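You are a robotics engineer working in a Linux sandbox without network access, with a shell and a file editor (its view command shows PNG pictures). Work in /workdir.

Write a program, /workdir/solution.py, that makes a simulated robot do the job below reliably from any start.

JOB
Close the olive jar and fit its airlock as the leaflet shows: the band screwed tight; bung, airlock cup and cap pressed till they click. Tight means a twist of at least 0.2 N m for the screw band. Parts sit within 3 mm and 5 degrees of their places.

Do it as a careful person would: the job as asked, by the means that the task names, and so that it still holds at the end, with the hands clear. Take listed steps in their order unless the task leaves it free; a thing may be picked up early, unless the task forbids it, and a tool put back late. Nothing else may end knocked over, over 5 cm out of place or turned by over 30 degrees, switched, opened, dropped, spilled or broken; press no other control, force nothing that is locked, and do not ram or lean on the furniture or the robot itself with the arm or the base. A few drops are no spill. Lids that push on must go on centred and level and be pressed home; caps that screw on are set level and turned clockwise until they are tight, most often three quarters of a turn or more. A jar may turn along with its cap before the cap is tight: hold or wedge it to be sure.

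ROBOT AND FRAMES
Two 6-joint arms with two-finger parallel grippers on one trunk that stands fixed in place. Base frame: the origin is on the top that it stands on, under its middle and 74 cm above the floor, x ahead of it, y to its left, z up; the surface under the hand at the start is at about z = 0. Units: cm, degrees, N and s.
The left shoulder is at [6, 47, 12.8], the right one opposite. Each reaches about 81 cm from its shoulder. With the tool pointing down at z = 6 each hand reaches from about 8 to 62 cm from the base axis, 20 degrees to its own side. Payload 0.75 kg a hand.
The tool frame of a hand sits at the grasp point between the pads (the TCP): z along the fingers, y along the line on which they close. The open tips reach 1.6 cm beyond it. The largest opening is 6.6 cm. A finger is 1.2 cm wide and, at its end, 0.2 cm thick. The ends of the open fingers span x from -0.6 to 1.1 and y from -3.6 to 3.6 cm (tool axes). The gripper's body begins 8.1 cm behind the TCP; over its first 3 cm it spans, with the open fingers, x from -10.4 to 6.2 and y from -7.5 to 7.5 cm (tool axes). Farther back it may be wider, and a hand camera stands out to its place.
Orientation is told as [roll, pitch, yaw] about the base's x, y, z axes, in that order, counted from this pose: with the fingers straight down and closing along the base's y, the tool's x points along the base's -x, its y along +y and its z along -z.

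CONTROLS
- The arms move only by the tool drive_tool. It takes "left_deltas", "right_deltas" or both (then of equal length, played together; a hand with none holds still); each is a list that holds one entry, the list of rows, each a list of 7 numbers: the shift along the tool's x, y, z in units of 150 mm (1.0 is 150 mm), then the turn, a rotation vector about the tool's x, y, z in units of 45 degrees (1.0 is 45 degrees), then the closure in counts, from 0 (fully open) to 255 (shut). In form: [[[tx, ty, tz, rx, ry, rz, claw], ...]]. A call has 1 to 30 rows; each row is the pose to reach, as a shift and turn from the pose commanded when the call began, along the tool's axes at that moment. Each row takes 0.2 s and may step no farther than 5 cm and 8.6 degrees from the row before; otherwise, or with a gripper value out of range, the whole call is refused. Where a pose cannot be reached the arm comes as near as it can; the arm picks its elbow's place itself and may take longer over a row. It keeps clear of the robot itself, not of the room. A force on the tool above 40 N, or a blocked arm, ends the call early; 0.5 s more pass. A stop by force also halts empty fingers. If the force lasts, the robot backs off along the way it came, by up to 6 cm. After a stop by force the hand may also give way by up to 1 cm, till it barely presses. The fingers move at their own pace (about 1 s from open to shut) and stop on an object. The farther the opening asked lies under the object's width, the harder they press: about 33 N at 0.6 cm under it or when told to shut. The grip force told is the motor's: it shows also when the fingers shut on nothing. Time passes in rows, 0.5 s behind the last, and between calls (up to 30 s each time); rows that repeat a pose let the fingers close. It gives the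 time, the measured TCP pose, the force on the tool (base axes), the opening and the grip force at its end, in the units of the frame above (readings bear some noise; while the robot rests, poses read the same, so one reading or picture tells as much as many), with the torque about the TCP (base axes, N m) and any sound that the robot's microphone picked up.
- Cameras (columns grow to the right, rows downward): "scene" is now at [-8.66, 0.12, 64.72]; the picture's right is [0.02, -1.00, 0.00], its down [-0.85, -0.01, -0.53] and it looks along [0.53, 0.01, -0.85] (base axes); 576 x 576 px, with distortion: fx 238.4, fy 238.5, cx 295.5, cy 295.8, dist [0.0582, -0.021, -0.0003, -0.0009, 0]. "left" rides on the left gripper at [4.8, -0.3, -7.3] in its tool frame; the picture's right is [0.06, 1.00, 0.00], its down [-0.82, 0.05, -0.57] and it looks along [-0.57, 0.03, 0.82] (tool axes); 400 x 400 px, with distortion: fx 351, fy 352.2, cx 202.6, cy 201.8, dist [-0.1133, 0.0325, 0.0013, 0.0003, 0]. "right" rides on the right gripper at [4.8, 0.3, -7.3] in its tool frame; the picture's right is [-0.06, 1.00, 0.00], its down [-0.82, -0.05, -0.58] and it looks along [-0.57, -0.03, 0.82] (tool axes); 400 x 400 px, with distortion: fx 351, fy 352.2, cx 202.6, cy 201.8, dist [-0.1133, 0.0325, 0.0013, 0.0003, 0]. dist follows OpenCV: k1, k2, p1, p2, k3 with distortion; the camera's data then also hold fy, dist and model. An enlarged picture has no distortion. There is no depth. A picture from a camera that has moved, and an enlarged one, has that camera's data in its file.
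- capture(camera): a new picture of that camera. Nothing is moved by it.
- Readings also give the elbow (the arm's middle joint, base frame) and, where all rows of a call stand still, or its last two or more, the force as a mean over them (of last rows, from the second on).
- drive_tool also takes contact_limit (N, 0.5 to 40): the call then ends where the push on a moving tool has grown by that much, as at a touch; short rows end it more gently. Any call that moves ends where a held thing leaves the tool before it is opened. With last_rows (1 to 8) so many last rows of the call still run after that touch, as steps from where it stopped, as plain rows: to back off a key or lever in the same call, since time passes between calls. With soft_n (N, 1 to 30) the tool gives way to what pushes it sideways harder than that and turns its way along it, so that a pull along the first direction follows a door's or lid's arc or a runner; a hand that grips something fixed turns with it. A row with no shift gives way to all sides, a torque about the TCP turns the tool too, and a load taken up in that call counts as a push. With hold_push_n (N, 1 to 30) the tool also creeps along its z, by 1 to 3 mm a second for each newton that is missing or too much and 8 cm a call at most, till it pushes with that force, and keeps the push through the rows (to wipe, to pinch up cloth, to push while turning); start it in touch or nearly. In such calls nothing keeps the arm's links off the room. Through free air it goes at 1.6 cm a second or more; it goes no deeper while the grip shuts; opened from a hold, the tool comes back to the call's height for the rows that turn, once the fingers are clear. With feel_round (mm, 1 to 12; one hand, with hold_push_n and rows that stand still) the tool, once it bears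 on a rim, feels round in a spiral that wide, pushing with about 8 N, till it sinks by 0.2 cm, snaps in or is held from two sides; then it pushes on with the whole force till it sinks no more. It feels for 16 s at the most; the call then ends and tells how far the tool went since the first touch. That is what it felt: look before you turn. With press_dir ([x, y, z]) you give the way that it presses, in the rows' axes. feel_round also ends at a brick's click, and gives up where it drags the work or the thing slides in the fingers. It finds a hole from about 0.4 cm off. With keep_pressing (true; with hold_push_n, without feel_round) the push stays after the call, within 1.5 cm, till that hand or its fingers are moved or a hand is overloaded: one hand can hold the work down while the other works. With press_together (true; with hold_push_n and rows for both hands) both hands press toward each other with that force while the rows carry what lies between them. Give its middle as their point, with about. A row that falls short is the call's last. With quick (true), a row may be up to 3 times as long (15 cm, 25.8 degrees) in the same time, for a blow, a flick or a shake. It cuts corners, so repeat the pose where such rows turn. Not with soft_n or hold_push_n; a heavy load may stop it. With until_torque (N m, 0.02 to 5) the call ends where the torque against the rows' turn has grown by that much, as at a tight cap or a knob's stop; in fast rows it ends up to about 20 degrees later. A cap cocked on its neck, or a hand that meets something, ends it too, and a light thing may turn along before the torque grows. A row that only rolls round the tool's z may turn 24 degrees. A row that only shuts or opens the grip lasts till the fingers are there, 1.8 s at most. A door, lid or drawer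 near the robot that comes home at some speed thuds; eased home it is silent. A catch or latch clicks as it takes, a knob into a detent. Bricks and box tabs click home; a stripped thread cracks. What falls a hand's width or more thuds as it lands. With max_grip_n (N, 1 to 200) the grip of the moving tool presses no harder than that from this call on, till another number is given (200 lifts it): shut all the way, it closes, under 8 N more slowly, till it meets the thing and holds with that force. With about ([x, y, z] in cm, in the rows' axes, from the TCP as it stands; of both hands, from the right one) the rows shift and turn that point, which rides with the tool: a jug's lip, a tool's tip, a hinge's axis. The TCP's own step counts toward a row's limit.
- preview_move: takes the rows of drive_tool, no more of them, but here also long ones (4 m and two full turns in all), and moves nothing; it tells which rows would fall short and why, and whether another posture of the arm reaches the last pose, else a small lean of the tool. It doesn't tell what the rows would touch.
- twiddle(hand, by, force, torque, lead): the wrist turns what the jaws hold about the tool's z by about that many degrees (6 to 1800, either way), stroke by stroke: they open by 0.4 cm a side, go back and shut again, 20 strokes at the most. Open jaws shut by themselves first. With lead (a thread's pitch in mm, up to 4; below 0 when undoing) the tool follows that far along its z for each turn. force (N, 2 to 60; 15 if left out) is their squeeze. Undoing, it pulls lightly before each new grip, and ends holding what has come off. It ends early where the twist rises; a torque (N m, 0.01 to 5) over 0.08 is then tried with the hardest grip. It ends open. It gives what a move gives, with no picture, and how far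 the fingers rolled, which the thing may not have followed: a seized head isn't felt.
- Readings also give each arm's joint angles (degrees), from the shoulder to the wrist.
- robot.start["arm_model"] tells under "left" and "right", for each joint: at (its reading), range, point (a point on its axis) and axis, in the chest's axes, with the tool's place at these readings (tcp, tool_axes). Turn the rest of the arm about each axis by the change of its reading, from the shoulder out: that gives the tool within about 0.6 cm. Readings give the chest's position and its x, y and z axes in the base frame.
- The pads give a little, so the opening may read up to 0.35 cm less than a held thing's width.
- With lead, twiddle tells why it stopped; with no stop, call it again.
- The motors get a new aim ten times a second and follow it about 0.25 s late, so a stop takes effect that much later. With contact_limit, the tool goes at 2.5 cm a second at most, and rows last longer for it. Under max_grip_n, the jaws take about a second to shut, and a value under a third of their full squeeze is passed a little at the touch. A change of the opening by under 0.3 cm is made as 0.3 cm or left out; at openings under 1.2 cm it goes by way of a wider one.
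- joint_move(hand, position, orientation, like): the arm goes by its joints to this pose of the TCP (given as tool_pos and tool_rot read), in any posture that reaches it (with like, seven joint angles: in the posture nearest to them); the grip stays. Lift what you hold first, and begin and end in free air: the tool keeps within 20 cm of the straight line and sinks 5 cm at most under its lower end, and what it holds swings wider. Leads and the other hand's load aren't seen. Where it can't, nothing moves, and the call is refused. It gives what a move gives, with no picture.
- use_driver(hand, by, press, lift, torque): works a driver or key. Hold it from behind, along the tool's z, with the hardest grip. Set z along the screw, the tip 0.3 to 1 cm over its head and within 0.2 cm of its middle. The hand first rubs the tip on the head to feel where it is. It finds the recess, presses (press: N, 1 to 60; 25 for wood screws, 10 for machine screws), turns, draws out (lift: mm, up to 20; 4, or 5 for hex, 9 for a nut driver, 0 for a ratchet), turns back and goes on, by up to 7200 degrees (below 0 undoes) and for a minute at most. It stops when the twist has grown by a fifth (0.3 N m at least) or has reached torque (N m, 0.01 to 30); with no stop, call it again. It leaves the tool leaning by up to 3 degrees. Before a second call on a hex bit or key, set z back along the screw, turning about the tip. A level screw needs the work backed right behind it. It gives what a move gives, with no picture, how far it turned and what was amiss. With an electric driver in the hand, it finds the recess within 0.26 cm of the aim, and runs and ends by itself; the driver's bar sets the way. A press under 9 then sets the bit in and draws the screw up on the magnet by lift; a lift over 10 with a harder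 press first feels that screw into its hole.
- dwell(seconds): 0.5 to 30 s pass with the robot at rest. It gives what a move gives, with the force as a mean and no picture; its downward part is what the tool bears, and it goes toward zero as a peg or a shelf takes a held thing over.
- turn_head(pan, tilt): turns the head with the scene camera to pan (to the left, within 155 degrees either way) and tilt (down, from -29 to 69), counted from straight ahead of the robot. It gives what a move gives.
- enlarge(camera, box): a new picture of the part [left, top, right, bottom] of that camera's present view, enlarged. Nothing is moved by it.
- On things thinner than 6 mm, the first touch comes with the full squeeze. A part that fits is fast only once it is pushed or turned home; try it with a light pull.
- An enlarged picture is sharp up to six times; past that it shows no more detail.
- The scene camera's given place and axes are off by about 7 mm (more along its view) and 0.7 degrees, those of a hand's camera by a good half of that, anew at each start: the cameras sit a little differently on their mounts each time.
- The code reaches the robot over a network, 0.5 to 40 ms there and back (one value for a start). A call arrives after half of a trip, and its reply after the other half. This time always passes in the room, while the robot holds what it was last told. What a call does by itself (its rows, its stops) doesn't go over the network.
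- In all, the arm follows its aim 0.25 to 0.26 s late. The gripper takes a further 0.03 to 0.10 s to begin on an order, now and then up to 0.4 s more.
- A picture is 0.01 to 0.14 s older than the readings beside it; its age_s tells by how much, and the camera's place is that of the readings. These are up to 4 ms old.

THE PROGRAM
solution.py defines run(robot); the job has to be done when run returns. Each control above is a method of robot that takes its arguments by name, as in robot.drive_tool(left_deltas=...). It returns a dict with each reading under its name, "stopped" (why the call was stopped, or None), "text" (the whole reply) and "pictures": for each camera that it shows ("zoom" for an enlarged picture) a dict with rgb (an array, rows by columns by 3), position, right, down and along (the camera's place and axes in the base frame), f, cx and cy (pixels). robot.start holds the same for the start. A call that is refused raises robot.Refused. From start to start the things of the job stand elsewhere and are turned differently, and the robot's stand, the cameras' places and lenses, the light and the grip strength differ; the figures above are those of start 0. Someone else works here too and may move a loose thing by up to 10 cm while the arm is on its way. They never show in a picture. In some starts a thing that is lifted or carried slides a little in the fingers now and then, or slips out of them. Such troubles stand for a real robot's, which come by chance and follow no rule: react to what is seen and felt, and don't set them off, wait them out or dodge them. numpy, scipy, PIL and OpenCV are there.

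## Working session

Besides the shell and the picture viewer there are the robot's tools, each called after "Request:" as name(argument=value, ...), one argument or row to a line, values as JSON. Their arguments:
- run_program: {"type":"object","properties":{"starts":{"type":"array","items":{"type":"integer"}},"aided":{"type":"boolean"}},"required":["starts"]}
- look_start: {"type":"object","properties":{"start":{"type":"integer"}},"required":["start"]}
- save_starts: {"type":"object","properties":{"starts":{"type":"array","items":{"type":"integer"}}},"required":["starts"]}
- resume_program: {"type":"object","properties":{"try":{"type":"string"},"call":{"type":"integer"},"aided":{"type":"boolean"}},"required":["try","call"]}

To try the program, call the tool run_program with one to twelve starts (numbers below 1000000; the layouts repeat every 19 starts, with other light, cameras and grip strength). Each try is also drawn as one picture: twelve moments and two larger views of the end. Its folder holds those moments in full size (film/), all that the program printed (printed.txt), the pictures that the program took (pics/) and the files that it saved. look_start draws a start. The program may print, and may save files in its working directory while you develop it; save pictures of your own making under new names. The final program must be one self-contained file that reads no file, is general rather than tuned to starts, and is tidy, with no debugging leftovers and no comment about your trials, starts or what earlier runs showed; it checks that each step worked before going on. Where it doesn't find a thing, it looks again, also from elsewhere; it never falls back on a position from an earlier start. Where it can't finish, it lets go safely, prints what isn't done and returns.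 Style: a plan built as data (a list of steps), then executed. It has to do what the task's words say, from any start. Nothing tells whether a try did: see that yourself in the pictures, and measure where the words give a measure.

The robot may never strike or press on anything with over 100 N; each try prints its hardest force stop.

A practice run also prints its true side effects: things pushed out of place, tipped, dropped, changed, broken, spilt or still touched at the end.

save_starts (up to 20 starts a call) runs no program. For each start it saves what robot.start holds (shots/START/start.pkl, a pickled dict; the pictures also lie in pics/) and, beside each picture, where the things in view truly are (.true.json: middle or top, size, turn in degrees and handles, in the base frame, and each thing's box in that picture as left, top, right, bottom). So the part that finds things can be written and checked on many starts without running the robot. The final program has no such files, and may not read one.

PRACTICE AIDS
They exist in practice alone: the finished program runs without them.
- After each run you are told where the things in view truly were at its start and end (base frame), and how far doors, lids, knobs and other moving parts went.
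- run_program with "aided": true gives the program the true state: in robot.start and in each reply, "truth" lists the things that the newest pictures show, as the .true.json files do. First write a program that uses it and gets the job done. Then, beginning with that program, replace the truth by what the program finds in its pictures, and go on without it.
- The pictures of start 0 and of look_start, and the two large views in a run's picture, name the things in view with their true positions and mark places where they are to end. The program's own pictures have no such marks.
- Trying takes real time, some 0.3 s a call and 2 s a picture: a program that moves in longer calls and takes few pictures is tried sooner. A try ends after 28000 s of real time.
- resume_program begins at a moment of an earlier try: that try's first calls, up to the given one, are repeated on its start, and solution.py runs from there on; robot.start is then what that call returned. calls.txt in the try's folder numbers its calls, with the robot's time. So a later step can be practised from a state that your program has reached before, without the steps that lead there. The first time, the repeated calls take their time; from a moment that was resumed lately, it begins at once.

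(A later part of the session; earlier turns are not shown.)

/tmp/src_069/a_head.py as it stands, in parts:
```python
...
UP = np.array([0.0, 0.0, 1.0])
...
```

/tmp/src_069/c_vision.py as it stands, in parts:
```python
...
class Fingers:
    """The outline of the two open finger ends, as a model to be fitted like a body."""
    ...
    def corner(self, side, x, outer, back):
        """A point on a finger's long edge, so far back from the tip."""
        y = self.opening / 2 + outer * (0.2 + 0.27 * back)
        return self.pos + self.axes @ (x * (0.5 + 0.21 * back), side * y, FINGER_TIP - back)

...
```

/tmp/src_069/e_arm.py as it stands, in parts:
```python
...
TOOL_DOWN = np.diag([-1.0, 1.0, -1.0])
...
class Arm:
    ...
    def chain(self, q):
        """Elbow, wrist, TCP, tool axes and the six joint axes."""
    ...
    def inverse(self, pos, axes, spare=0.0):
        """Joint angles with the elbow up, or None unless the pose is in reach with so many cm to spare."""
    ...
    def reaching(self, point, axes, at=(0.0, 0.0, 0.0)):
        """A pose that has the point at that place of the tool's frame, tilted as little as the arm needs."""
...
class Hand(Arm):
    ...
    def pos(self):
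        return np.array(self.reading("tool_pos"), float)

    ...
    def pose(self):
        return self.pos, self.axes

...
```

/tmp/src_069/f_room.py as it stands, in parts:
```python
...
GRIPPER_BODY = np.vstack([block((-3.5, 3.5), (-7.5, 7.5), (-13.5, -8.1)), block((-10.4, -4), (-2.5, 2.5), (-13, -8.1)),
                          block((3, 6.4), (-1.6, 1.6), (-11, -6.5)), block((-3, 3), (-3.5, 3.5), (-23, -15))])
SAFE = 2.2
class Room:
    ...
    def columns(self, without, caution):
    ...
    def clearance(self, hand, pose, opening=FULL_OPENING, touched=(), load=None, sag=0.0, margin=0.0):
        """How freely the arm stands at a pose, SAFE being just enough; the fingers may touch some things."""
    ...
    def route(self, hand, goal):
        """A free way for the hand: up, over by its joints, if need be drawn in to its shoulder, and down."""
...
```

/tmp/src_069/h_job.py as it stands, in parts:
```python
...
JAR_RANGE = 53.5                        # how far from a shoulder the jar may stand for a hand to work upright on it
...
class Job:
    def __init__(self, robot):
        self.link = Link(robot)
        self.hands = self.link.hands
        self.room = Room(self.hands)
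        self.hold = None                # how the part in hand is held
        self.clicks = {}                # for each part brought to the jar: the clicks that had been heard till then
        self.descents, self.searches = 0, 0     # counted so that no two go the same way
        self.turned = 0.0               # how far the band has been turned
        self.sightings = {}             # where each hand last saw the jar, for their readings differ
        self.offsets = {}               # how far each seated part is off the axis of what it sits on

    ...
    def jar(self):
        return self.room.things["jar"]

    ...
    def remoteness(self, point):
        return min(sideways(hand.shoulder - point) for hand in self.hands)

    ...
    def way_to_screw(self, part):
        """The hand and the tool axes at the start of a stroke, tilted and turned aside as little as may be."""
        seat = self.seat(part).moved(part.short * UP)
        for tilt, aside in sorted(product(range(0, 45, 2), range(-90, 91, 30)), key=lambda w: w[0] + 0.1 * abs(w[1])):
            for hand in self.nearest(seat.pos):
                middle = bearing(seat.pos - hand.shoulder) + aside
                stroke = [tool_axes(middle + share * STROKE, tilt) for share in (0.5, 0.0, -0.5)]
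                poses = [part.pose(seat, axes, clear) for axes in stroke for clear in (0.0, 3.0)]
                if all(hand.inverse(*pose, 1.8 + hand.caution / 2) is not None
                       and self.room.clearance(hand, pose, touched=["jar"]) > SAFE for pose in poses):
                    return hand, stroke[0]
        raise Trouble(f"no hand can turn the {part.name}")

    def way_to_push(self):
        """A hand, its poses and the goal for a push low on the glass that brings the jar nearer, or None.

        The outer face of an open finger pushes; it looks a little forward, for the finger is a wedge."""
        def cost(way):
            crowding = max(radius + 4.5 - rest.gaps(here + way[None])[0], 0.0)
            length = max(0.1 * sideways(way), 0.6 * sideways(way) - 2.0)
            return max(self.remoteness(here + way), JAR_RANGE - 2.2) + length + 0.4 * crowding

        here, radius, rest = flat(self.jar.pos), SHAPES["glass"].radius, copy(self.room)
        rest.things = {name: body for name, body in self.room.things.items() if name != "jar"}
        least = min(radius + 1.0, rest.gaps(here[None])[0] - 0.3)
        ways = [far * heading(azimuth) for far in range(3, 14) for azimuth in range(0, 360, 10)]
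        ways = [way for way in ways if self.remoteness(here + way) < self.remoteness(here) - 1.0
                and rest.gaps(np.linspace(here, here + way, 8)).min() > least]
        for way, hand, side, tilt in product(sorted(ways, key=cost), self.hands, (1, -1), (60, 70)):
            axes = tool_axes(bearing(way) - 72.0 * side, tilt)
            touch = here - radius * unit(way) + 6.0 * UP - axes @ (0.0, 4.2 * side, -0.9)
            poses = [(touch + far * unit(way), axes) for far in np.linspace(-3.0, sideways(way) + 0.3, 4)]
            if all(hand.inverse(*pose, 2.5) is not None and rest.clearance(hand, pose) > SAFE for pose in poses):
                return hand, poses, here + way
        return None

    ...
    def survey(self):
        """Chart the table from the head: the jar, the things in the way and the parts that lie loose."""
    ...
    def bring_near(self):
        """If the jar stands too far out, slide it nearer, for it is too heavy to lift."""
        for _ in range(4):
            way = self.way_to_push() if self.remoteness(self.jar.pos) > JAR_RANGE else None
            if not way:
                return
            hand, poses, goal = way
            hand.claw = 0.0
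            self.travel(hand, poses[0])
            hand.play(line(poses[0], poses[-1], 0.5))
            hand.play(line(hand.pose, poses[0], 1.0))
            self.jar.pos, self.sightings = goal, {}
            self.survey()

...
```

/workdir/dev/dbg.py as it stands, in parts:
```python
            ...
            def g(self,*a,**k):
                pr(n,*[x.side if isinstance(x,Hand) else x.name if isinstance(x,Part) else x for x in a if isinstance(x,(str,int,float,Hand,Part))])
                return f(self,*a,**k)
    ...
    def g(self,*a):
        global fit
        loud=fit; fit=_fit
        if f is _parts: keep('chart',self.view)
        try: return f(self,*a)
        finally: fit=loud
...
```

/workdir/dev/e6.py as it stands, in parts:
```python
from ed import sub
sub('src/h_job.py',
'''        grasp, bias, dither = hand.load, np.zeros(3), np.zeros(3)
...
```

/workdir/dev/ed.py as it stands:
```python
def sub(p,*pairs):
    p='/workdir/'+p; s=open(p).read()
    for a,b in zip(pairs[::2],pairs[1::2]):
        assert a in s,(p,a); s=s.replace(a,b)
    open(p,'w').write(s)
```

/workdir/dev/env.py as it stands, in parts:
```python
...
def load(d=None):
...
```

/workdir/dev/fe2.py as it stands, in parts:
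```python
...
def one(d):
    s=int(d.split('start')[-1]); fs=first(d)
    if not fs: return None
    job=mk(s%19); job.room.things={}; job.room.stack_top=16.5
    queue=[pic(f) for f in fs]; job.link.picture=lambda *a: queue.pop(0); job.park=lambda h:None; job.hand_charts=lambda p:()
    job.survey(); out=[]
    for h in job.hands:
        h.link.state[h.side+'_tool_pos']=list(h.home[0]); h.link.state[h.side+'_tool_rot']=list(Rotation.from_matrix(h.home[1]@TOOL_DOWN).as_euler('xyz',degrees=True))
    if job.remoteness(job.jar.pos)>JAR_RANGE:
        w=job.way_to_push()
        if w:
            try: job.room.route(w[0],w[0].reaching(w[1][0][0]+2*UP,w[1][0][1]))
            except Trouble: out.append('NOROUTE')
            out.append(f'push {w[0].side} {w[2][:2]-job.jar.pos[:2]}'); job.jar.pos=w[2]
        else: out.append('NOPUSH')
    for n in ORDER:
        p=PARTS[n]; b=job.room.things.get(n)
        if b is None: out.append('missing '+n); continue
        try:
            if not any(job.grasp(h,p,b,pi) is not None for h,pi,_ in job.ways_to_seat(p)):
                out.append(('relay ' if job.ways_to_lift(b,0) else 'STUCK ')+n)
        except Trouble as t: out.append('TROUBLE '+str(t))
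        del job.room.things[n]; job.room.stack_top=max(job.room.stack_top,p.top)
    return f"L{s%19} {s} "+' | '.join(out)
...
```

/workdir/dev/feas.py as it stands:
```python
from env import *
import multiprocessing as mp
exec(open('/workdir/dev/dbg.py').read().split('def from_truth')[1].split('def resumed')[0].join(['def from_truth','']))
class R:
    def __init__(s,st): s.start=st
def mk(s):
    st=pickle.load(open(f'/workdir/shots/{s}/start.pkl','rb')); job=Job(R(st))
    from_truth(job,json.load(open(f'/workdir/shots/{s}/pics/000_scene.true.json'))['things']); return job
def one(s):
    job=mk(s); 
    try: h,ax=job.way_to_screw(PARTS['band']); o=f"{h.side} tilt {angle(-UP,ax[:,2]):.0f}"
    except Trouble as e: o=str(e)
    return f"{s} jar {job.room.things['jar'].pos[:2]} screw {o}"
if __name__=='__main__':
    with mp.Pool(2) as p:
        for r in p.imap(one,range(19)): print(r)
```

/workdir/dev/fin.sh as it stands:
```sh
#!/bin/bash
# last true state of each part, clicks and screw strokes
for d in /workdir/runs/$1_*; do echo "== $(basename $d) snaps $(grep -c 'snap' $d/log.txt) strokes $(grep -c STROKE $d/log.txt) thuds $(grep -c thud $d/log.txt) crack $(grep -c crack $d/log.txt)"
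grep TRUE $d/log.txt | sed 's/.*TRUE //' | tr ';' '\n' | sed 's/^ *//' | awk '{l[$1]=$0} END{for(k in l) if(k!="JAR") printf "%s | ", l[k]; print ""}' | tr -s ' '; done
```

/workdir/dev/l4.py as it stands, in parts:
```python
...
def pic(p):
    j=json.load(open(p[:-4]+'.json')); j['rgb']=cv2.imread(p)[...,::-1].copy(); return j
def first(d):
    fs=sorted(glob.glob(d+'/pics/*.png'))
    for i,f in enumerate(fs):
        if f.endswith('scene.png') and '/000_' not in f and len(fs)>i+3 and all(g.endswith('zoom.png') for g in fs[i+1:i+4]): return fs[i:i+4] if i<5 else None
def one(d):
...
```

```bash
cd /workdir; dev/fin.sh 071 | cut -c1-420; grep -n "SURVEY\|TROUBLE\|STOP\|JAR" runs/071_start304/log.txt | cut -c1-330 | head -30
```

```text
== 071_start165 snaps 3 strokes 9 thuds 0 crack 0
bung [ 0. -0.1 18.4] tilt 0 | cap [ 0. -0.1 24.7] tilt 0 | weight [-0.1 -0.1 14.4] tilt 0 | lid [ 0. -0.1 17.2] tilt 0 | cup [ 0. -0.1 21.4] tilt 0 | band [ 0. 0. 16.2] tilt 0 yaw -85.0 | seal [ 0. 0. 16.3] tilt 1 | float [-0.1 0. 22.1] tilt 0 | 
== 071_start17 snaps 3 strokes 7 thuds 0 crack 0
bung [ 0. -0.1 18.4] tilt 0 | cap [-0.1 -0.1 24.7] tilt 0 | weight [ 0.1 -0.2 14.4] tilt 0 | lid [ 0. -0.1 17.2] tilt 0 | cup [ 0. -0.1 21.4] tilt 0 | band [ 0. 0. 16.2] tilt 0 yaw 85.0 | seal [ 0. -0.1 16.3] tilt 0 | float [ 0. -0.2 22.1] tilt 0 | 
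== 071_start19 snaps 3 strokes 8 thuds 0 crack 0
bung [ 0. -0.1 18.4] tilt 0 | cap [ 0. -0.1 24.7] tilt 0 | weight [-0.2 -0.1 14.4] tilt 0 | lid [ 0. -0.1 17.2] tilt 0 | cup [ 0. -0.1 21.4] tilt 0 | band [ 0. 0. 16.2] tilt 0 yaw 79.0 | seal [ 0. -0.1 16.3] tilt 0 | float [ 0.1 0. 22.1] tilt 0 | 
== 071_start301 snaps 3 strokes 7 thuds 0 crack 0
bung [-0.1 -0.1 18.4] tilt 0 | cap [-0.1 -0.2 24.7] tilt 0 | weight [-0.1 -0.1 14.4] tilt 0 | lid [-0.1 -0.1 17.2] tilt 0 | cup [-0.1 -0.1 21.4] tilt 0 | band [ 0. 0. 16.2] tilt 0 yaw 66.0 | seal [ 0. -0.1 16.3] tilt 0 | float [-0.1 -0.2 22.1] tilt 0 | 
== 071_start302 snaps 3 strokes 7 thuds 0 crack 0
bung [-0.1 0. 18.4] tilt 0 | cap [-0.2 0. 24.7] tilt 0 | weight [ 0. -0.1 14.4] tilt 0 | lid [-0.1 0. 17.2] tilt 0 | cup [-0.1 0. 21.4] tilt 0 | band [ 0. 0. 16.2] tilt 0 yaw 124.0 | seal [-0.1 -0.1 16.3] tilt 0 | float [-0.1 -0.1 22.1] tilt 0 | 
== 071_start303 snaps 3 strokes 7 thuds 0 crack 0
bung [-0.1 0. 18.4] tilt 0 | cap [-0.2 -0.1 24.7] tilt 0 | weight [ 0. 0. 14.4] tilt 0 | lid [-0.2 0. 17.2] tilt 0 | cup [-0.1 0. 21.4] tilt 0 | band [ 0. 0. 16.2] tilt 0 yaw 139.0 | seal [-0.1 0. 16.3] tilt 0 | float [-0.2 0. 22.1] tilt 0 | 
== 071_start304 snaps 3 strokes 8 thuds 0 crack 0
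bung [ 0. 0. 18.4] tilt 0 | cap [ 0. 0.1 24.7] tilt 0 | weight [ 0.2 -0.1 14.4] tilt 0 | lid [ 0. 0. 17.2] tilt 0 | cup [ 0. 0. 21.4] tilt 0 | band [ 0. 0. 16.2] tilt 0 yaw 53.0 | seal [ 0. 0.1 16.3] tilt 1 | float [ 0.2 -0.1 22.1] tilt 0 | 
== 071_start307 snaps 3 strokes 7 thuds 0 crack 0
bung [ 0.1 -0.1 18.4] tilt 0 | cap [ 0. -0.1 24.7] tilt 0 | weight [ 0.1 0. 14.4] tilt 0 | lid [ 0.1 -0.1 17.2] tilt 0 | cup [ 0.1 -0.1 21.4] tilt 0 | band [ 0. 0. 16.2] tilt 0 yaw 127.0 | seal [ 0.1 0. 16.3] tilt 0 | float [ 0. -0.1 22.1] tilt 0 | 
== 071_start309 snaps 3 strokes 7 thuds 0 crack 0
bung [ 0. 0.1 18.4] tilt 0 | cap [ 0. 0.1 24.7] tilt 0 | weight [ 0. 0.2 14.4] tilt 0 | lid [ 0. 0.1 17.2] tilt 0 | cup [ 0. 0.1 21.4] tilt 0 | band [ 0. 0. 16.2] tilt 0 yaw -125.0 | seal [ 0.1 0. 16.3] tilt 0 | float [ 0. -0.1 22.1] tilt 0 | 
== 071_start311 snaps 3 strokes 9 thuds 0 crack 0
bung [-0.1 0.1 18.4] tilt 0 | cap [-0.1 0.1 24.7] tilt 0 | weight [ 0. 0. 14.4] tilt 0 | lid [-0.1 0.1 17.2] tilt 0 | cup [-0.1 0.1 21.4] tilt 0 | band [ 0. 0. 16.2] tilt 0 yaw -42.0 | seal [-0.1 0.1 16.3] tilt 0 | float [ 0. 0. 22.1] tilt 0 | 
== 071_start45 snaps 3 strokes 9 thuds 0 crack 0
bung [ 0. 0. 18.4] tilt 0 | cap [-0.1 0. 24.7] tilt 0 | weight [ 0.2 0. 14.4] tilt 0 | lid [ 0. 0. 17.2] tilt 0 | cup [ 0. 0. 21.4] tilt 0 | band [ 0. 0. 16.2] tilt 0 yaw 143.0 | seal [-0.1 0. 16.3] tilt 0 | float [-0.2 0.1 22.1] tilt 0 | 
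== 071_start47 snaps 3 strokes 7 thuds 0 crack 0
bung [ 0.1 0. 18.4] tilt 0 | cap [ 0.1 0.1 24.7] tilt 0 | weight [-0.1 0.1 14.4] tilt 0 | lid [ 0.1 0. 17.2] tilt 0 | cup [ 0.1 0. 21.4] tilt 0 | band [ 0. 0. 16.2] tilt 0 yaw -24.0 | seal [ 0. 0.1 16.3] tilt 0 | float [ 0.1 0.1 22.1] tilt 0 | 
2:[3 6]    TRUE JAR [35.8, -1.9, 8.3, -153.0, 0]
3:[6 6] SURVEY jar[36.82 -1.61]s0:0.89 float[22.43  1.67]s0:1.00 bung[ 26.53 -25.03]s0:0.98 lid[29.65 13.7 ]s0:0.97 cap[ 26.85 -31.66]s0:0.97 seal[16.22 34.29]s0:0.96 band[37.51 23.19]s0:0.96 weight[14.56 -5.37]s0:0.94 cup[ 19.74 -13.91]s90:0.69 fix 156
6:[13 42]    TRUE JAR [32.8, -1.6, 8.3, -156.0, 0]
7:[16 42] SURVEY jar[33.82 -1.28]s0:0.89 float[22.42  1.68]s0:0.99 bung[ 26.53 -25.03]s0:0.98 cap[ 26.85 -31.66]s0:0.98 lid[29.65 13.7 ]s0:0.97 band[37.5 23.2]s0:0.96 seal[16.21 34.29]s0:0.96 weight[14.56 -5.37]s0:0.94 cup[ 19.79 -13.81]s90:0.93 fix 156
8:[21 78]    TRUE JAR [32.5, 2.0, 8.3, -150.0, 0]
9:[24 78] SURVEY jar[33.44  2.32]s0:0.95 float[22.43  1.67]s0:1.00 lid[29.65 13.7 ]s0:0.97 cap[ 26.85 -31.66]s0:0.97 bung[ 26.53 -25.04]s0:0.96 seal[16.21 34.29]s0:0.96 band[37.5 23.2]s0:0.96 weight[14.56 -5.37]s0:0.93 cup[ 19.73 -13.93]s90:0.68 fix 156
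38:[55 144]    TRUE weight [ 0.   0.1 14.4] tilt 0; JAR [32.5, 1.9, 8.3, -151.0, 0]
109:[107 232]    TRUE weight [ 0.   0.  14.4] tilt 0; seal [ 0.   0.  16.3] tilt 1; lid [ 0.   0.1 17.2] tilt 1; JAR [32.5, 2.0, 8.3, -151.0, 0]
161:[152 313] TROUBLE the left arm does not reach its goal
164:[160 322] SURVEY jar[33.49  2.41]s0:0.92 float[22.43  1.67]s0:1.00 cap[ 26.84 -31.66]s0:0.98 bung[ 26.53 -25.04]s0:0.96 cup[ 19.8  -13.79]s90:0.80 fix 156
199:[229 490]    TRUE lid [ 0.1  0.1 17.2] tilt 0; band [ 0.   0.  16.3] tilt 0 yaw 107.0; JAR [32.5, 2.0, 8.3, -152.0, 0]
203:[233 499] STOP stopped in row 17 (left hand): the torque grew by the amount asked; the commanded pose is now the measured one
209:[246 520] STOP stopped in row 4 (left hand): the torque grew by the amount asked; the commanded pose is now the measured one
213:[252 532]    TRUE lid [ 0.   0.  17.2] tilt 0; band [ 0.   0.  16.2] tilt 0 yaw 52.0; JAR [32.5, 2.0, 8.3, -151.0, 0]
```

View /workdir/runs/071_start304/film.png

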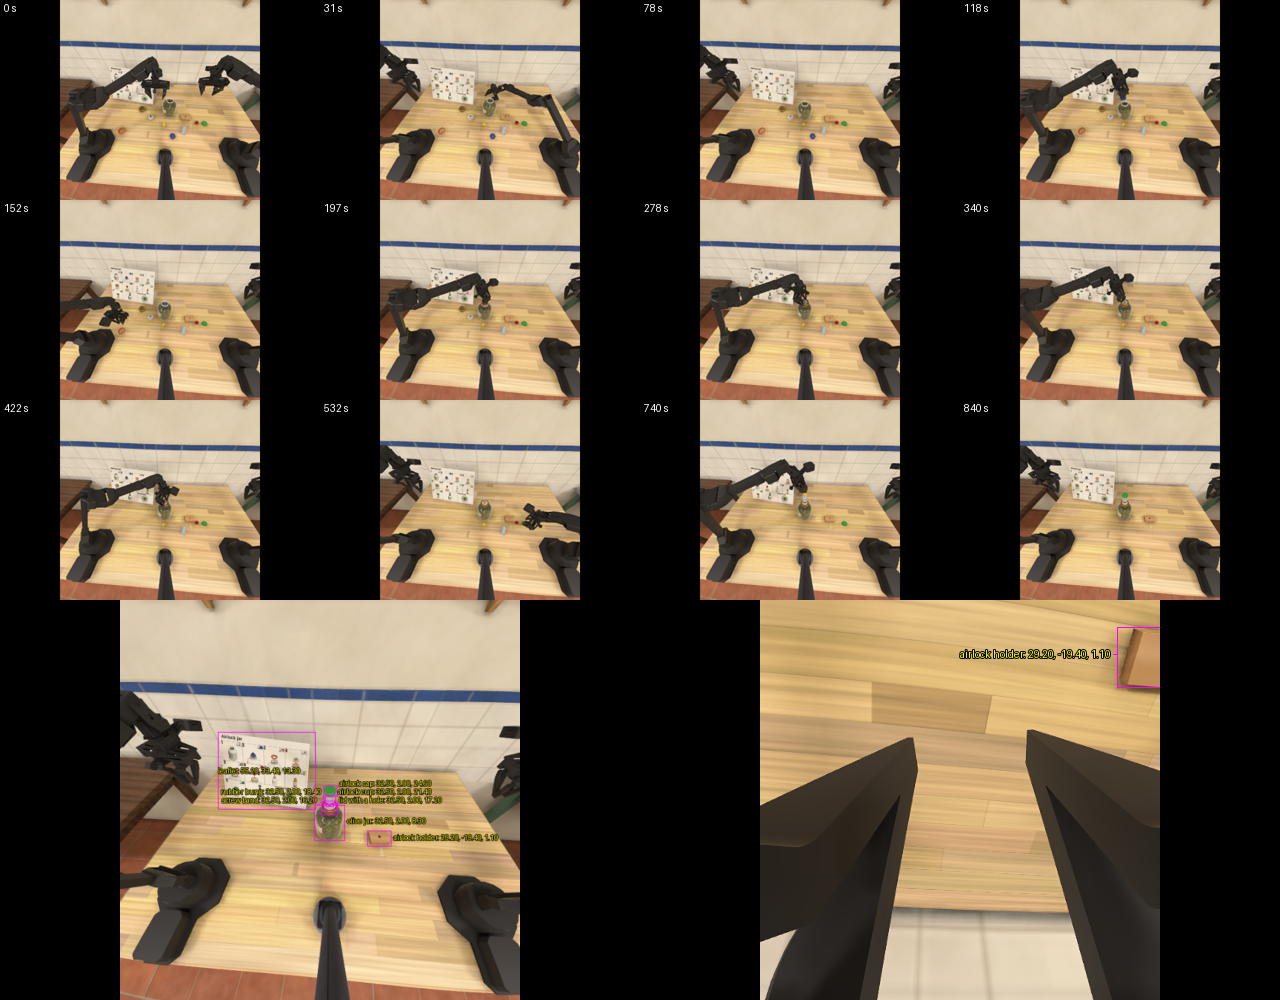

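```bash
cd /workdir/dev; cat > p304.py <<'E'
from l4 import *
s=304; d='/workdir/runs/071_start304'
job=mk(s); job.room.things={}
fs=sorted(glob.glob(d+'/pics/*.png')); i=[k for k,f in enumerate(fs) if f.endswith('scene.png')][2]
queue=[pic(f) for f in fs[i:i+4]]; job.link.picture=lambda *a: queue.pop(0); job.park=lambda h:None
job.survey()
fx=job.room.fixtures; print(fx[fx[:,2]>2], job.jar.pos, job.remoteness(job.jar.pos))
hand,poses,goal=job.way_to_push(); print(hand.side,goal)
def gap_true(P):
    q=np.abs(P-(30.5,-16,1.1))-(2.6,4.0,1.1)
    return np.linalg.norm(np.maximum(q,0),axis=1)+np.minimum(q.max(1),0)
def rep(pose):
    B=pose[0]+GRIPPER_BODY@pose[1].T; g=gap_true(B); e,w=hand.chain(hand.inverse(*pose))[:2]
    return f'{pose[0]} z-axis {pose[1][:,2]} x {pose[1][:,0]} planned {job.room.clearance(hand,pose):.1f} true body {g.min():.1f} at {GRIPPER_BODY[g.argmin()]} {B[g.argmin()]}'
for p in poses: print(rep(p))
for h in job.hands:
    h.link.state[h.side+'_tool_pos']=list(h.home[0]); h.link.state[h.side+'_tool_rot']=list(Rotation.from_matrix(h.home[1]@TOOL_DOWN).as_euler('xyz',degrees=True))
high=hand.reaching(poses[0][0]+2*UP,poses[0][1])
for p in job.room.route(hand,high)[-6:]: print('  ',rep(p))
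print([t for t in json.load(open('/workdir/shots/304/pics/000_scene.true.json'))['things'] if 'holder' in t['name']])
E
python3 p304.py; sed -n 15,22p ../runs/071_start304/calls.txt
```

```text
[[ 31.19 -16.3    4.6    2.2 ]
 [ 31.25 -16.26   4.6    2.2 ]] [33.82 -1.28  0.  ] 53.52604466521244
right [33.82  2.72  0.  ]
[ 31.78 -13.78   5.55] z-axis [-0.82  0.27 -0.5 ] x [ 0.48 -0.15 -0.87] planned 3.0 true body 6.3 at [ 4.7  1.6 -6.5] [ 38.87 -17.77   4.73]
[ 31.78 -11.35   5.55] z-axis [-0.82  0.27 -0.5 ] x [ 0.48 -0.15 -0.87] planned 1.2 true body 6.3 at [ 4.7  1.6 -6.5] [ 38.87 -15.34   4.73]
[31.78 -8.92  5.55] z-axis [-0.82  0.27 -0.5 ] x [ 0.48 -0.15 -0.87] planned -0.5 true body 6.3 at [ 4.7  1.6 -6.5] [ 38.87 -12.91   4.73]
[31.78 -6.48  5.55] z-axis [-0.82  0.27 -0.5 ] x [ 0.48 -0.15 -0.87] planned -2.9 true body 6.4 at [ 3.5  7.5 -8.1] [ 37.8  -16.33   6.57]
   [ 32.91 -16.66  13.08] z-axis [-0.76  0.26 -0.6 ] x [ 0.47 -0.42 -0.78] planned 7.4 true body 12.5 at [ 6.4  0.  -6.5] [ 40.84 -21.03  11.96]
   [ 32.5  -15.48  11.87] z-axis [-0.79  0.26 -0.56] x [ 0.48 -0.31 -0.82] planned 6.1 true body 10.8 at [ 6.4  1.6 -6.5] [ 40.04 -20.67  10.43]
   [ 31.91 -14.06  10.31] z-axis [-0.82  0.27 -0.51] x [ 0.48 -0.18 -0.86] planned 4.6 true body 8.9 at [ 6.4  1.6 -6.5] [ 39.76 -18.47   8.16]
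   [ 31.78 -13.78  10.  ] z-axis [-0.82  0.27 -0.5 ] x [ 0.48 -0.15 -0.87] planned 4.4 true body 8.6 at [ 6.4  1.6 -6.5] [ 39.68 -18.03   7.71]
   [ 31.78 -13.78  10.  ] z-axis [-0.82  0.27 -0.5 ] x [ 0.48 -0.15 -0.87] planned 4.4 true body 8.6 at [ 6.4  1.6 -6.5] [ 39.68 -18.03   7.71]
   [ 31.78 -13.78   7.55] z-axis [-0.82  0.27 -0.5 ] x [ 0.48 -0.15 -0.87] planned 3.7 true body 7.3 at [ 6.4  1.6 -6.5] [ 39.68 -18.03   5.26]
[{'name': 'airlock holder', 'centre': [30.5, -16.0, 1.1], 'size': [8.0, 5.6, 2.2], 'yaw': -90.0, 'tilt': 0, 'foot_top_z': [0.0, 2.2], 'box': [345, 327, 376, 349]}]
15 41.8 s enlarge
16 41.8 s enlarge
17 66.2 s drive_tool
18 69.8 s drive_tool
19 71.5 s drive_tool
20 78.0 s drive_tool
21 78.0 s capture
22 78.1 s enlarge
```

```bash
cd /workdir; for s in 304 311 19 45 165 303 301; do echo "== $s"; grep -B7 -A0 "TROUBLE.*does not reach" runs/071_start$s/log.txt | cut -c1-330; done
```

```text
== 304
[139 285] screw band
[141 291]    TRUE seal [ 0.   0.1 16.3] tilt 1
[141 291]   fit#94 band moved [ 0.73 -0.75  0.55] turn [ 0.17 -0.8   0.  ] at [33.45  1.63 15.65] sup 0.83 fill 0.75 
[146 298]   fit#95 band moved [-0.07 -0.12 -0.01] turn [ 0.04 -0.21  0.  ] at [33.29  1.5  15.61] sup 0.85 fill 0.78 
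[147 301] bear 2.17 0.0 went [ 0.02 -0.24 -1.8 ] F [0.1, -3.0, 2.3]
[149 304] bear 0.00 10.0 went [ 0.02  0.02 -0.04] F [-3.4, 7.3, 10.6]
[150 311] STROKE q6 -48.7 p [32.48  1.06 17.64] F [-7.6, 6.8, 12.0] [-3.93, 7.63, 1.11] M [-0.12, 0.18, 0.1] w 5.74 29.9
[152 313] TROUBLE the left arm does not reach its goal
== 311
[161 310] screw band
[163 315]   fit#79 band moved [ 0.7  -0.69  0.38] turn [ 0.21 -0.45  0.  ] at [39.52  6.1  15.84] sup 0.84 fill 0.70 
[168 323]   fit#80 band moved [0.01 0.14 0.  ] turn [-0.34  0.36  0.  ] at [39.47  6.21 15.83] sup 0.83 fill 0.72 
[172 330]   fit#81 band moved [-0.   -0.01 -0.02] turn [-0.07  0.02  0.  ] at [39.47  6.19 15.8 ] sup 0.84 fill 0.74 
[173 333] bear 2.36 0.0 went [-0.18 -0.19 -2.18] F [1.5, -3.3, 4.1]
[175 336] bear 0.00 10.0 went [ 0.    0.01 -0.01] F [0.0, 3.8, 14.2]
[176 343] STROKE q6 -49.0 p [38.93  5.71 17.72] F [3.0, -5.5, 21.9] [-2.4, 4.78, 2.73] M [0.36, 0.56, 0.05] w 5.7 32.7
[178 345] TROUBLE the left arm does not reach its goal
== 19
[224 444] bear 0.00 10.0 went [-0.02  0.01 -0.04] F [5.3, 10.0, 20.5]
[225 450] STROKE q6 49.1 p [32.11 -1.66 18.06] F [-4.8, -14.0, 5.8] [1.88, 2.96, 6.57] M [0.35, -0.19, 0.07] w 5.8 32.5
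[232 461]    TRUE lid [ 0.  -0.1 17.2] tilt 0; band [ 0.   0.  16.5] tilt 0 yaw -21.0
[232 461]   fit#110 band moved [-0.01 -0.01 -0.11] turn [-0.08 -0.12 -0.  ] at [31.38 -1.34 16.02] sup 0.82 fill 0.75 
[233 464] bear 2.31 0.0 went [-0.07  0.15 -2.23] F [0.8, 1.6, 3.7]
[235 467] bear 0.00 10.0 went [-0.02  0.05 -0.03] F [-0.9, 0.5, 14.8]
[236 473] STROKE q6 48.9 p [32.15 -1.66 17.86] F [-0.8, -5.6, 14.9] [-0.55, -1.78, 5.12] M [0.02, -0.25, 0.05] w 5.69 33.0
[238 476] TROUBLE the right arm does not reach its goal
== 45
[162 308] GAUGE band free [0.11 0.05 0.7 ] slant 1.2 sup 0.97 w 6.59
[162 308] screw band
[164 314]   fit#99 band moved [ 0.86 -0.71  0.37] turn [-0.37  0.49  0.  ] at [38.93  5.59 15.81] sup 0.81 fill 0.66 
[170 324]   fit#100 band moved [-0.02  0.12 -0.05] turn [-0.27  0.33  0.  ] at [38.96  5.74 15.78] sup 0.84 fill 0.67 
[171 326] bear 2.38 0.0 went [ 0.05 -0.17 -2.23] F [-3.0, 3.8, -0.5]
[173 329] bear 0.00 10.0 went [ 0.01  0.01 -0.01] F [0.8, 4.8, 12.6]
[174 336] STROKE q6 -48.7 p [38.42  5.04 17.74] F [2.4, -4.2, 20.7] [3.67, -2.2, 10.84] M [0.19, 0.53, 0.08] w 5.74 32.9
[176 338] TROUBLE the left arm does not reach its goal
== 165
[162 302] bear 0.00 10.0 went [ 0.02 -0.01 -0.03] F [7.2, -4.7, 20.4]
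[163 311] STROKE q6 -51.6 p [40.75  5.12 17.69] F [-3.1, 2.5, 7.6] [-6.25, 8.37, 0.9] M [0.11, -0.87, 0.05] w 5.74 30.3
[172 326]    TRUE band [ 0.   0.  16.7] tilt 0 yaw 48.0
[172 326]   fit#81 band moved [ 0.01 -0.03 -0.05] turn [-0.04  0.02  0.  ] at [41.24  5.38 16.11] sup 0.85 fill 0.75 
[173 329] bear 2.18 0.0 went [-0.03 -0.24 -2.09] F [1.5, -2.3, 4.3]
[175 332] bear 0.00 10.0 went [-0.03  0.05 -0.03] F [-5.1, 9.5, 8.1]
[176 340] STROKE q6 -51.5 p [40.74  5.16 17.92] F [-5.3, 4.3, 8.8] [1.71, -1.97, 9.87] M [-0.05, -0.72, 0.05] w 5.69 32.1
[178 343] TROUBLE the left arm does not reach its goal
== 303
[106 177]   fit#44 seal moved [ 0.28 -0.18 -0.02] turn [ 0.84 -0.33  0.  ] at [24.15  8.95 16.29] sup 0.99 fill 0.93 rel [-0.37 -0.05 -0.  ]
[106 177]   fit#45 jar moved [-0.68 -0.31  0.14] turn [ 0.02 -0.03  0.  ] at [23.2   8.82  0.54] sup 0.51 fill 0.17 rel [0.96 0.13 0.  ]
[106 177] GAUGE seal free [ 0.28 -0.18 -0.02] slant 0.9 sup 0.99 w 4.16
[106 177] put lid
[106 177] take left lid
[108 186]   fit#46 lid moved [-0.97  0.14  0.33] turn [-2.52 -1.1   0.  ] at [20.03 43.48  0.34] sup 0.84 fill 0.99 
[109 188] TEXT left hand out of reach, approached as far as the arm can: row 6 (row 6: the arm would meet the robot's body; short by 0.4 cm and 1.0 degrees)
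[109 188] TROUBLE the left arm does not reach its goal
== 301
[339 634]   fit#245 cup moved [-0.16 -0.31  0.08] turn [ 2.09 -1.36  0.12] at [25.01  4.39 21.95] sup 0.48 fill 1.00 
[339 634]   fit#246 cup moved [-0.07  0.06 -0.09] turn [-4.85 -0.02 -0.4 ] at [25.4   5.31 21.68] sup 0.50 fill 0.99 
[339 634]   fit#247 cup moved [-0.14 -0.17  0.01] turn [ 3.38 -2.09  0.35] at [24.89  4.15 22.01] sup 0.37 fill 1.00 
[339 634]   fit#248 cup moved [-0.68 -1.67  0.11] turn [ 1.   -0.31  0.03] at [24.98  4.38 22.1 ] sup 0.52 fill 0.96 
[339 634]   fit#249 cup moved [ 0.09  0.38 -0.33] turn [ 0.28 -0.95  0.66] at [24.91  4.1  22.09] sup 0.28 fill 0.99 
[339 634]   fit#250 cup moved [ 0.02 -0.18 -0.  ] turn [ 2.37 -0.2   0.55] at [25.83  6.4  22.32] sup 0.33 fill 0.98 
[339 634]   fit#251 bung moved [ 0.    0.01 -0.04] turn [-0.    0.03  0.  ] at [25.35  5.12  1.57] sup 0.93 fill 0.91 rel [-0.08 -0.08  0.  ]
[339 634] TROUBLE the right arm does not reach its goal
```

```bash
cd /workdir; cat > /tmp/e4.py <<'E'
from ed import sub
sub('src/h_job.py', "1.8 + hand.caution / 2", "2.3 + hand.caution / 2",
'''    def way_to_push(self):
        """A hand, its poses and the goal for a push low on the glass that brings the jar nearer, or None.
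''', '''    def way_to_push(self, margin):
        """A hand, its poses and the goal for a push low on the glass that brings the jar nearer, or None.
''',
'''            if all(hand.inverse(*pose, 2.5) is not None and rest.clearance(hand, pose) > SAFE for pose in poses):
''', '''            if all(hand.inverse(*pose, 2.5) is not None and rest.clearance(hand, pose, margin=margin) > SAFE
                   for pose in poses):
''',
'''        for _ in range(4):
            way = self.way_to_push() if self.remoteness(self.jar.pos) > JAR_RANGE else None
            if not way:
                return
            hand, poses, goal = way
''', '''        for _ in range(4):
            if self.remoteness(self.jar.pos) < JAR_RANGE + self.pushed:
                return
            way = self.way_to_push(2.0) or self.way_to_push(0.5)
            if not way:
                return
            hand, poses, goal = way
''',
'''            self.jar.pos, self.sightings = goal, {}
''', '''            self.jar.pos, self.sightings, self.pushed = goal, {}, True
''',
'''        self.turned = 0.0               # how far the band has been turned
''', '''        self.pushed = False             # whether the jar has been slid nearer; then a cm more is allowed it
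        self.turned = 0.0               # how far the band has been turned
''')
E
PYTHONPATH=dev python3 /tmp/e4.py; cd dev; cat > fe3.py <<'E'
"""push plans after each stored survey of the far layouts"""
from l4 import *
def one(d):
    s=int(d.split('start')[-1]); fs=first(d)
    if not fs: return None
    job=mk(s%19); job.room.things={}; job.room.stack_top=16.5
    queue=[pic(f) for f in fs]; job.link.picture=lambda *a: queue.pop(0); job.park=lambda h:None; job.hand_charts=lambda p:()
    job.survey(); out=[f'far {job.remoteness(job.jar.pos):.1f}']
    for h in job.hands:
        h.link.state[h.side+'_tool_pos']=list(h.home[0]); h.link.state[h.side+'_tool_rot']=list(Rotation.from_matrix(h.home[1]@TOOL_DOWN).as_euler('xyz',degrees=True))
    for m in (2.0,0.5):
        t=time.time(); w=job.way_to_push(m)
        if w:
            try: job.room.route(w[0],w[0].reaching(w[1][0][0]+2*UP,w[1][0][1]))
            except Trouble: out.append('NOROUTE')
            out.append(f'{m}: {w[0].side} {w[2][:2]-job.jar.pos[:2]} -> {job.remoteness(w[2]):.1f} {time.time()-t:.1f}s')
        else: out.append(f'NOPUSH {time.time()-t:.1f}s')
    return f"L{s%19} {s} "+' | '.join(out)
if __name__=='__main__':
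    ds={}
    for pat in sys.argv[1:]:
        for d in sorted(glob.glob(f'/workdir/runs/{pat}')):
            if int(d.split('start')[-1])%19 in (0,7,13): ds[d.split('start')[-1]]=d
    with Pool(2) as p:
        for r in p.imap(one,ds.values()):
            if r: print(r,flush=True)
E
timeout 560 python3 fe3.py '03[5-9]*' '05[124]*' '06[6-9]*' | sort
```

```text
L0 19 far 54.2 | 2.0: right [-4.  0.] -> 52.2 0.5s | 0.5: right [-4.  0.] -> 52.2 0.6s
L0 304 far 54.9 | 2.0: right [-4.  0.] -> 52.7 0.7s | 0.5: right [-4.  0.] -> 52.7 0.7s
L0 38 far 53.9 | 2.0: right [-4.  0.] -> 51.8 0.5s | 0.5: right [-4.  0.] -> 51.8 0.5s
L0 57 far 54.6 | 2.0: right [-4.  0.] -> 52.5 0.6s | 0.5: right [-4.  0.] -> 52.5 0.7s
L0 76 far 52.9 | 2.0: right [-3.  0.] -> 51.3 0.4s | 0.5: right [-3.  0.] -> 51.3 0.4s
L0 95 far 54.4 | 2.0: right [-4.  0.] -> 52.2 0.6s | 0.5: right [-4.  0.] -> 52.2 0.6s
L13 13 far 55.4 | NOPUSH 0.9s | 0.5: right [-3.46  2.  ] -> 51.6 0.4s
L13 165 far 53.7 | NOPUSH 1.0s | 0.5: right [-2.6  1.5] -> 50.9 0.4s
L13 32 far 55.8 | NOPUSH 1.1s | 0.5: right [-3.06  2.57] -> 51.9 0.4s
L13 51 far 55.1 | NOPUSH 1.0s | 0.5: right [-3.06  2.57] -> 51.2 0.4s
L13 70 far 54.5 | NOPUSH 1.0s | 0.5: right [-2.3   1.93] -> 51.5 0.4s
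L13 89 far 54.2 | NOPUSH 0.9s | 0.5: right [-2.6  1.5] -> 51.4 0.4s
L7 26 far 55.0 | NOPUSH 1.1s | 0.5: left [2.   3.46] -> 53.7 1.3s
L7 311 far 55.3 | NOPUSH 1.3s | 0.5: left [2.   3.46] -> 54.0 1.2s
L7 45 far 54.7 | NOPUSH 1.3s | 0.5: left [2.   3.46] -> 53.4 1.3s
L7 64 far 56.0 | NOPUSH 1.1s | 0.5: left [2.   3.46] -> 54.6 1.3s
L7 7 far 55.2 | NOPUSH 1.1s | 0.5: left [2.   3.46] -> 53.8 1.2s
L7 83 far 53.0 | NOPUSH 0.9s | NOPUSH 1.0s
```

```bash
cd /workdir/dev; cat > fe4.py <<'E'
from l4 import *
for d in ['069_start311','071_start165','051_start45']:
    d='/workdir/runs/'+d; s=int(d.split('start')[-1]); fs=first(d)
    job=mk(s%19); job.room.things={}; job.room.stack_top=16.5
    queue=[pic(f) for f in fs]; job.link.picture=lambda *a: queue.pop(0); job.park=lambda h:None; job.hand_charts=lambda p:()
    job.survey(); hand,poses,goal=job.way_to_push(0.0); print(s,hand.side,goal-job.jar.pos)
    cols=job.room.columns(['jar'],0)
    def near(P):
        aside=np.linalg.norm(P[:,None,:2]-cols[:,:2],axis=2)-cols[:,2]; above=P[:,2:]-cols[:,3]
        g=np.where((aside>0)&(above>0),np.hypot(aside,above),np.maximum(aside,above)); i,j=np.unravel_index(g.argmin(),g.shape)
        return f'{g.min():.1f} pt {P[i]} col {cols[j]}'
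    for p in poses[::3]:
        f=Fingers(*p,6.6); ends=np.array([f.corner(side,x,1,back) for side in(1,-1) for x in (1,-1) for back in (0,1.5,3,5,7)])
        print('  ',p[0],p[1][:,2],'body',near(p[0]+GRIPPER_BODY@p[1].T),'\n      fingers',near(ends))
E
python3 fe4.py
```

```text
311 right [-3.06  2.57  0.  ]
   [51.39 -2.72  5.55] [ 0.32  0.8  -0.5 ] body 4.6 pt [41.16 -8.04  6.57] col [ 35.99 -11.19   4.6    2.2 ] 
      fingers 3.9 pt [48.76  0.1   5.18] col [51.69  4.65  1.5   5.13]
   [45.8   1.97  5.55] [ 0.32  0.8  -0.5 ] body 2.4 pt [40.28 -7.43  4.38] col [ 35.99 -11.19   4.6    2.2 ] 
      fingers 1.7 pt [49.66  2.17  5.18] col [51.69  4.65  1.5   5.13]
165 right [-2.6  1.5  0. ]
   [53.31  2.16  5.55] [ 0.18  0.85 -0.5 ] body 6.8 pt [44.15 -4.86  6.57] col [35.45 -9.44  4.6   2.2 ] 
      fingers 3.4 pt [50.22  4.49  5.18] col [52.21  9.    1.5   5.13]
   [47.85  5.31  5.55] [ 0.18  0.85 -0.5 ] body 5.2 pt [43.64 -6.81  5.51] col [35.45 -9.44  4.6   2.2 ] 
      fingers 1.4 pt [51.61  6.18  5.18] col [52.21  9.    1.5   5.13]
45 right [-3.46  2.    0.  ]
   [52.49  0.22  5.69] [ 0.2   0.92 -0.34] body 4.5 pt [42.8  -9.32  6.1 ] col [ 35.93 -10.25   4.6    2.2 ] 
      fingers 2.5 pt [49.42  2.58  5.61] col [51.97  5.65  1.5   5.13]
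   [46.17  3.87  5.69] [ 0.2   0.92 -0.34] body 2.2 pt [42.   -8.05  3.44] col [ 35.93 -10.25   4.6    2.2 ] 
      fingers 0.9 pt [49.94  4.78  5.61] col [51.97  5.65  1.5   5.13]
```

```bash
cd /workdir; sed -i 's/self.way_to_push(2.0) or self.way_to_push(0.5)/self.way_to_push(2.0) or self.way_to_push(0.0)/' src/h_job.py; for s in 309 302 301 47 17; do echo "== $s"; grep -n "TROUBLE" runs/071_start$s/log.txt | cut -c1-200; done; grep -n -B42 "TROUBLE the bung does not go" runs/071_start302/log.txt | grep -v "fit#" | cut -c1-200; grep -B16 "TROUBLE the band does not lie" runs/071_start47/log.txt | cut -c1-200
```

```text
== 309
298:[330 597] TROUBLE the cup is not where it was expected
== 302
66:[46 101] TROUBLE the seal is not where it was expected
287:[259 516] TROUBLE the bung does not go into its place
== 301
40:[38 79] TROUBLE the seal is not where it was expected
394:[339 634] TROUBLE the right arm does not reach its goal
== 47
137:[133 220] TROUBLE the band does not lie in its place
== 17
82:[74 154] TROUBLE the lid is not where it was expected
250-[253 490]    TRUE bung [-0.2  0.1 20. ] tilt 0
259-[254 494] bear 1.11 0.0 went [-0.02 -0.09 -0.44] F [-0.5, 2.1, 19.0]
260-[255 494]    TRUE bung [-0.2  0.  19.6] tilt 0
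269-[255 494] GAUGE bung held [-0.2   0.02  1.19] slant 0.2 sup 0.97 w 2.69
270-[257 510] STOP stopped in row 2 (left hand): it sank and bears again, or is held from two sides; the commanded pose is now the measured one
271-[257 510] TEXT the left tool went since the first touch: [0.26, -0.37, -0.55]
272-[257 510] FEEL 4.0 went [ 0.25 -0.39 -0.56]
273-[258 510]    TRUE seal [-0.1 -0.1 16.3] tilt 0; bung [ 0.  -0.3 19.2] tilt 23
286-[258 510] GAUGE bung held [-0.14  0.22  0.86] slant 22.7 sup 0.98 w 2.68
287:[259 516] TROUBLE the bung does not go into its place
[120 202]   fit#63 band moved [-0.01  0.01 -0.07] turn [0.1  0.02 0.  ] at [29.9   9.73 19.14] sup 0.96 fill 0.85 
[120 202]   fit#64 seal+lid moved [ 0.22 -0.03  0.11] turn [ 0.03 -0.28  0.  ] at [30.31  9.66  0.4 ] sup 0.97 fill 0.90 rel [-0.33  0.08  0.  ]
[126 212]    TRUE band [-0.2  0.2 18.2] tilt 2 yaw 176.0
[126 212]   fit#65 band moved [-0.03  0.    0.03] turn [-0.06 -0.06 -0.  ] at [30.21  9.66 17.71] sup 0.96 fill 0.85 
[126 212]   fit#66 seal+lid moved [ 0.02 -0.04  0.04] turn [0.01 0.   0.  ] at [30.23  9.61  0.44] sup 0.98 fill 0.86 rel [-0.02  0.06  0.  ]
[127 214] bear 1.35 0.0 went [ 0.05  0.   -1.11] F [2.9, -1.9, 7.1]
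[128 214]    TRUE band [-0.2  0.2 17.1] tilt 8 yaw 175.0
[128 214]   fit#67 band moved [-0.   -0.03  0.01] turn [-5.72 -2.59 -0.03] at [30.31  9.54 16.61] sup 0.95 fill 0.84 rel [-0.89  1.67 -0.1 ]
[128 214]   fit#68 seal+lid moved [ 0.03 -0.    0.03] turn [ 0.    0.06 -0.  ] at [30.24  9.6   0.47] sup 0.91 fill 0.91 rel [ 0.05 -0.06  0.  ]
[128 214] GAUGE band held [ 0.05 -0.06  0.87] slant 6.4 sup 0.95 w 5.79
[131 218] in_place band
[131 218] come_over band
[133 220]    TRUE band [-0.2  0.1 17. ] tilt 9 yaw 175.0
[133 220]   fit#69 band moved [-0.05  0.1   0.86] turn [-5.64 -3.51  0.  ] at [30.24  9.61 16.58] sup 0.89 fill 0.82 rel [-0.99  1.57 -0.11]
[133 220]   fit#70 seal+lid moved [-0.04  0.08  0.01] turn [-0.03 -0.    0.  ] at [30.19  9.68  0.45] sup 0.81 fill 0.92 rel [ 0.05 -0.07  0.  ]
[133 220] GAUGE band free [ 0.05 -0.07  0.86] slant 6.6 sup 0.89 w 6.6
[133 220] TROUBLE the band does not lie in its place
```

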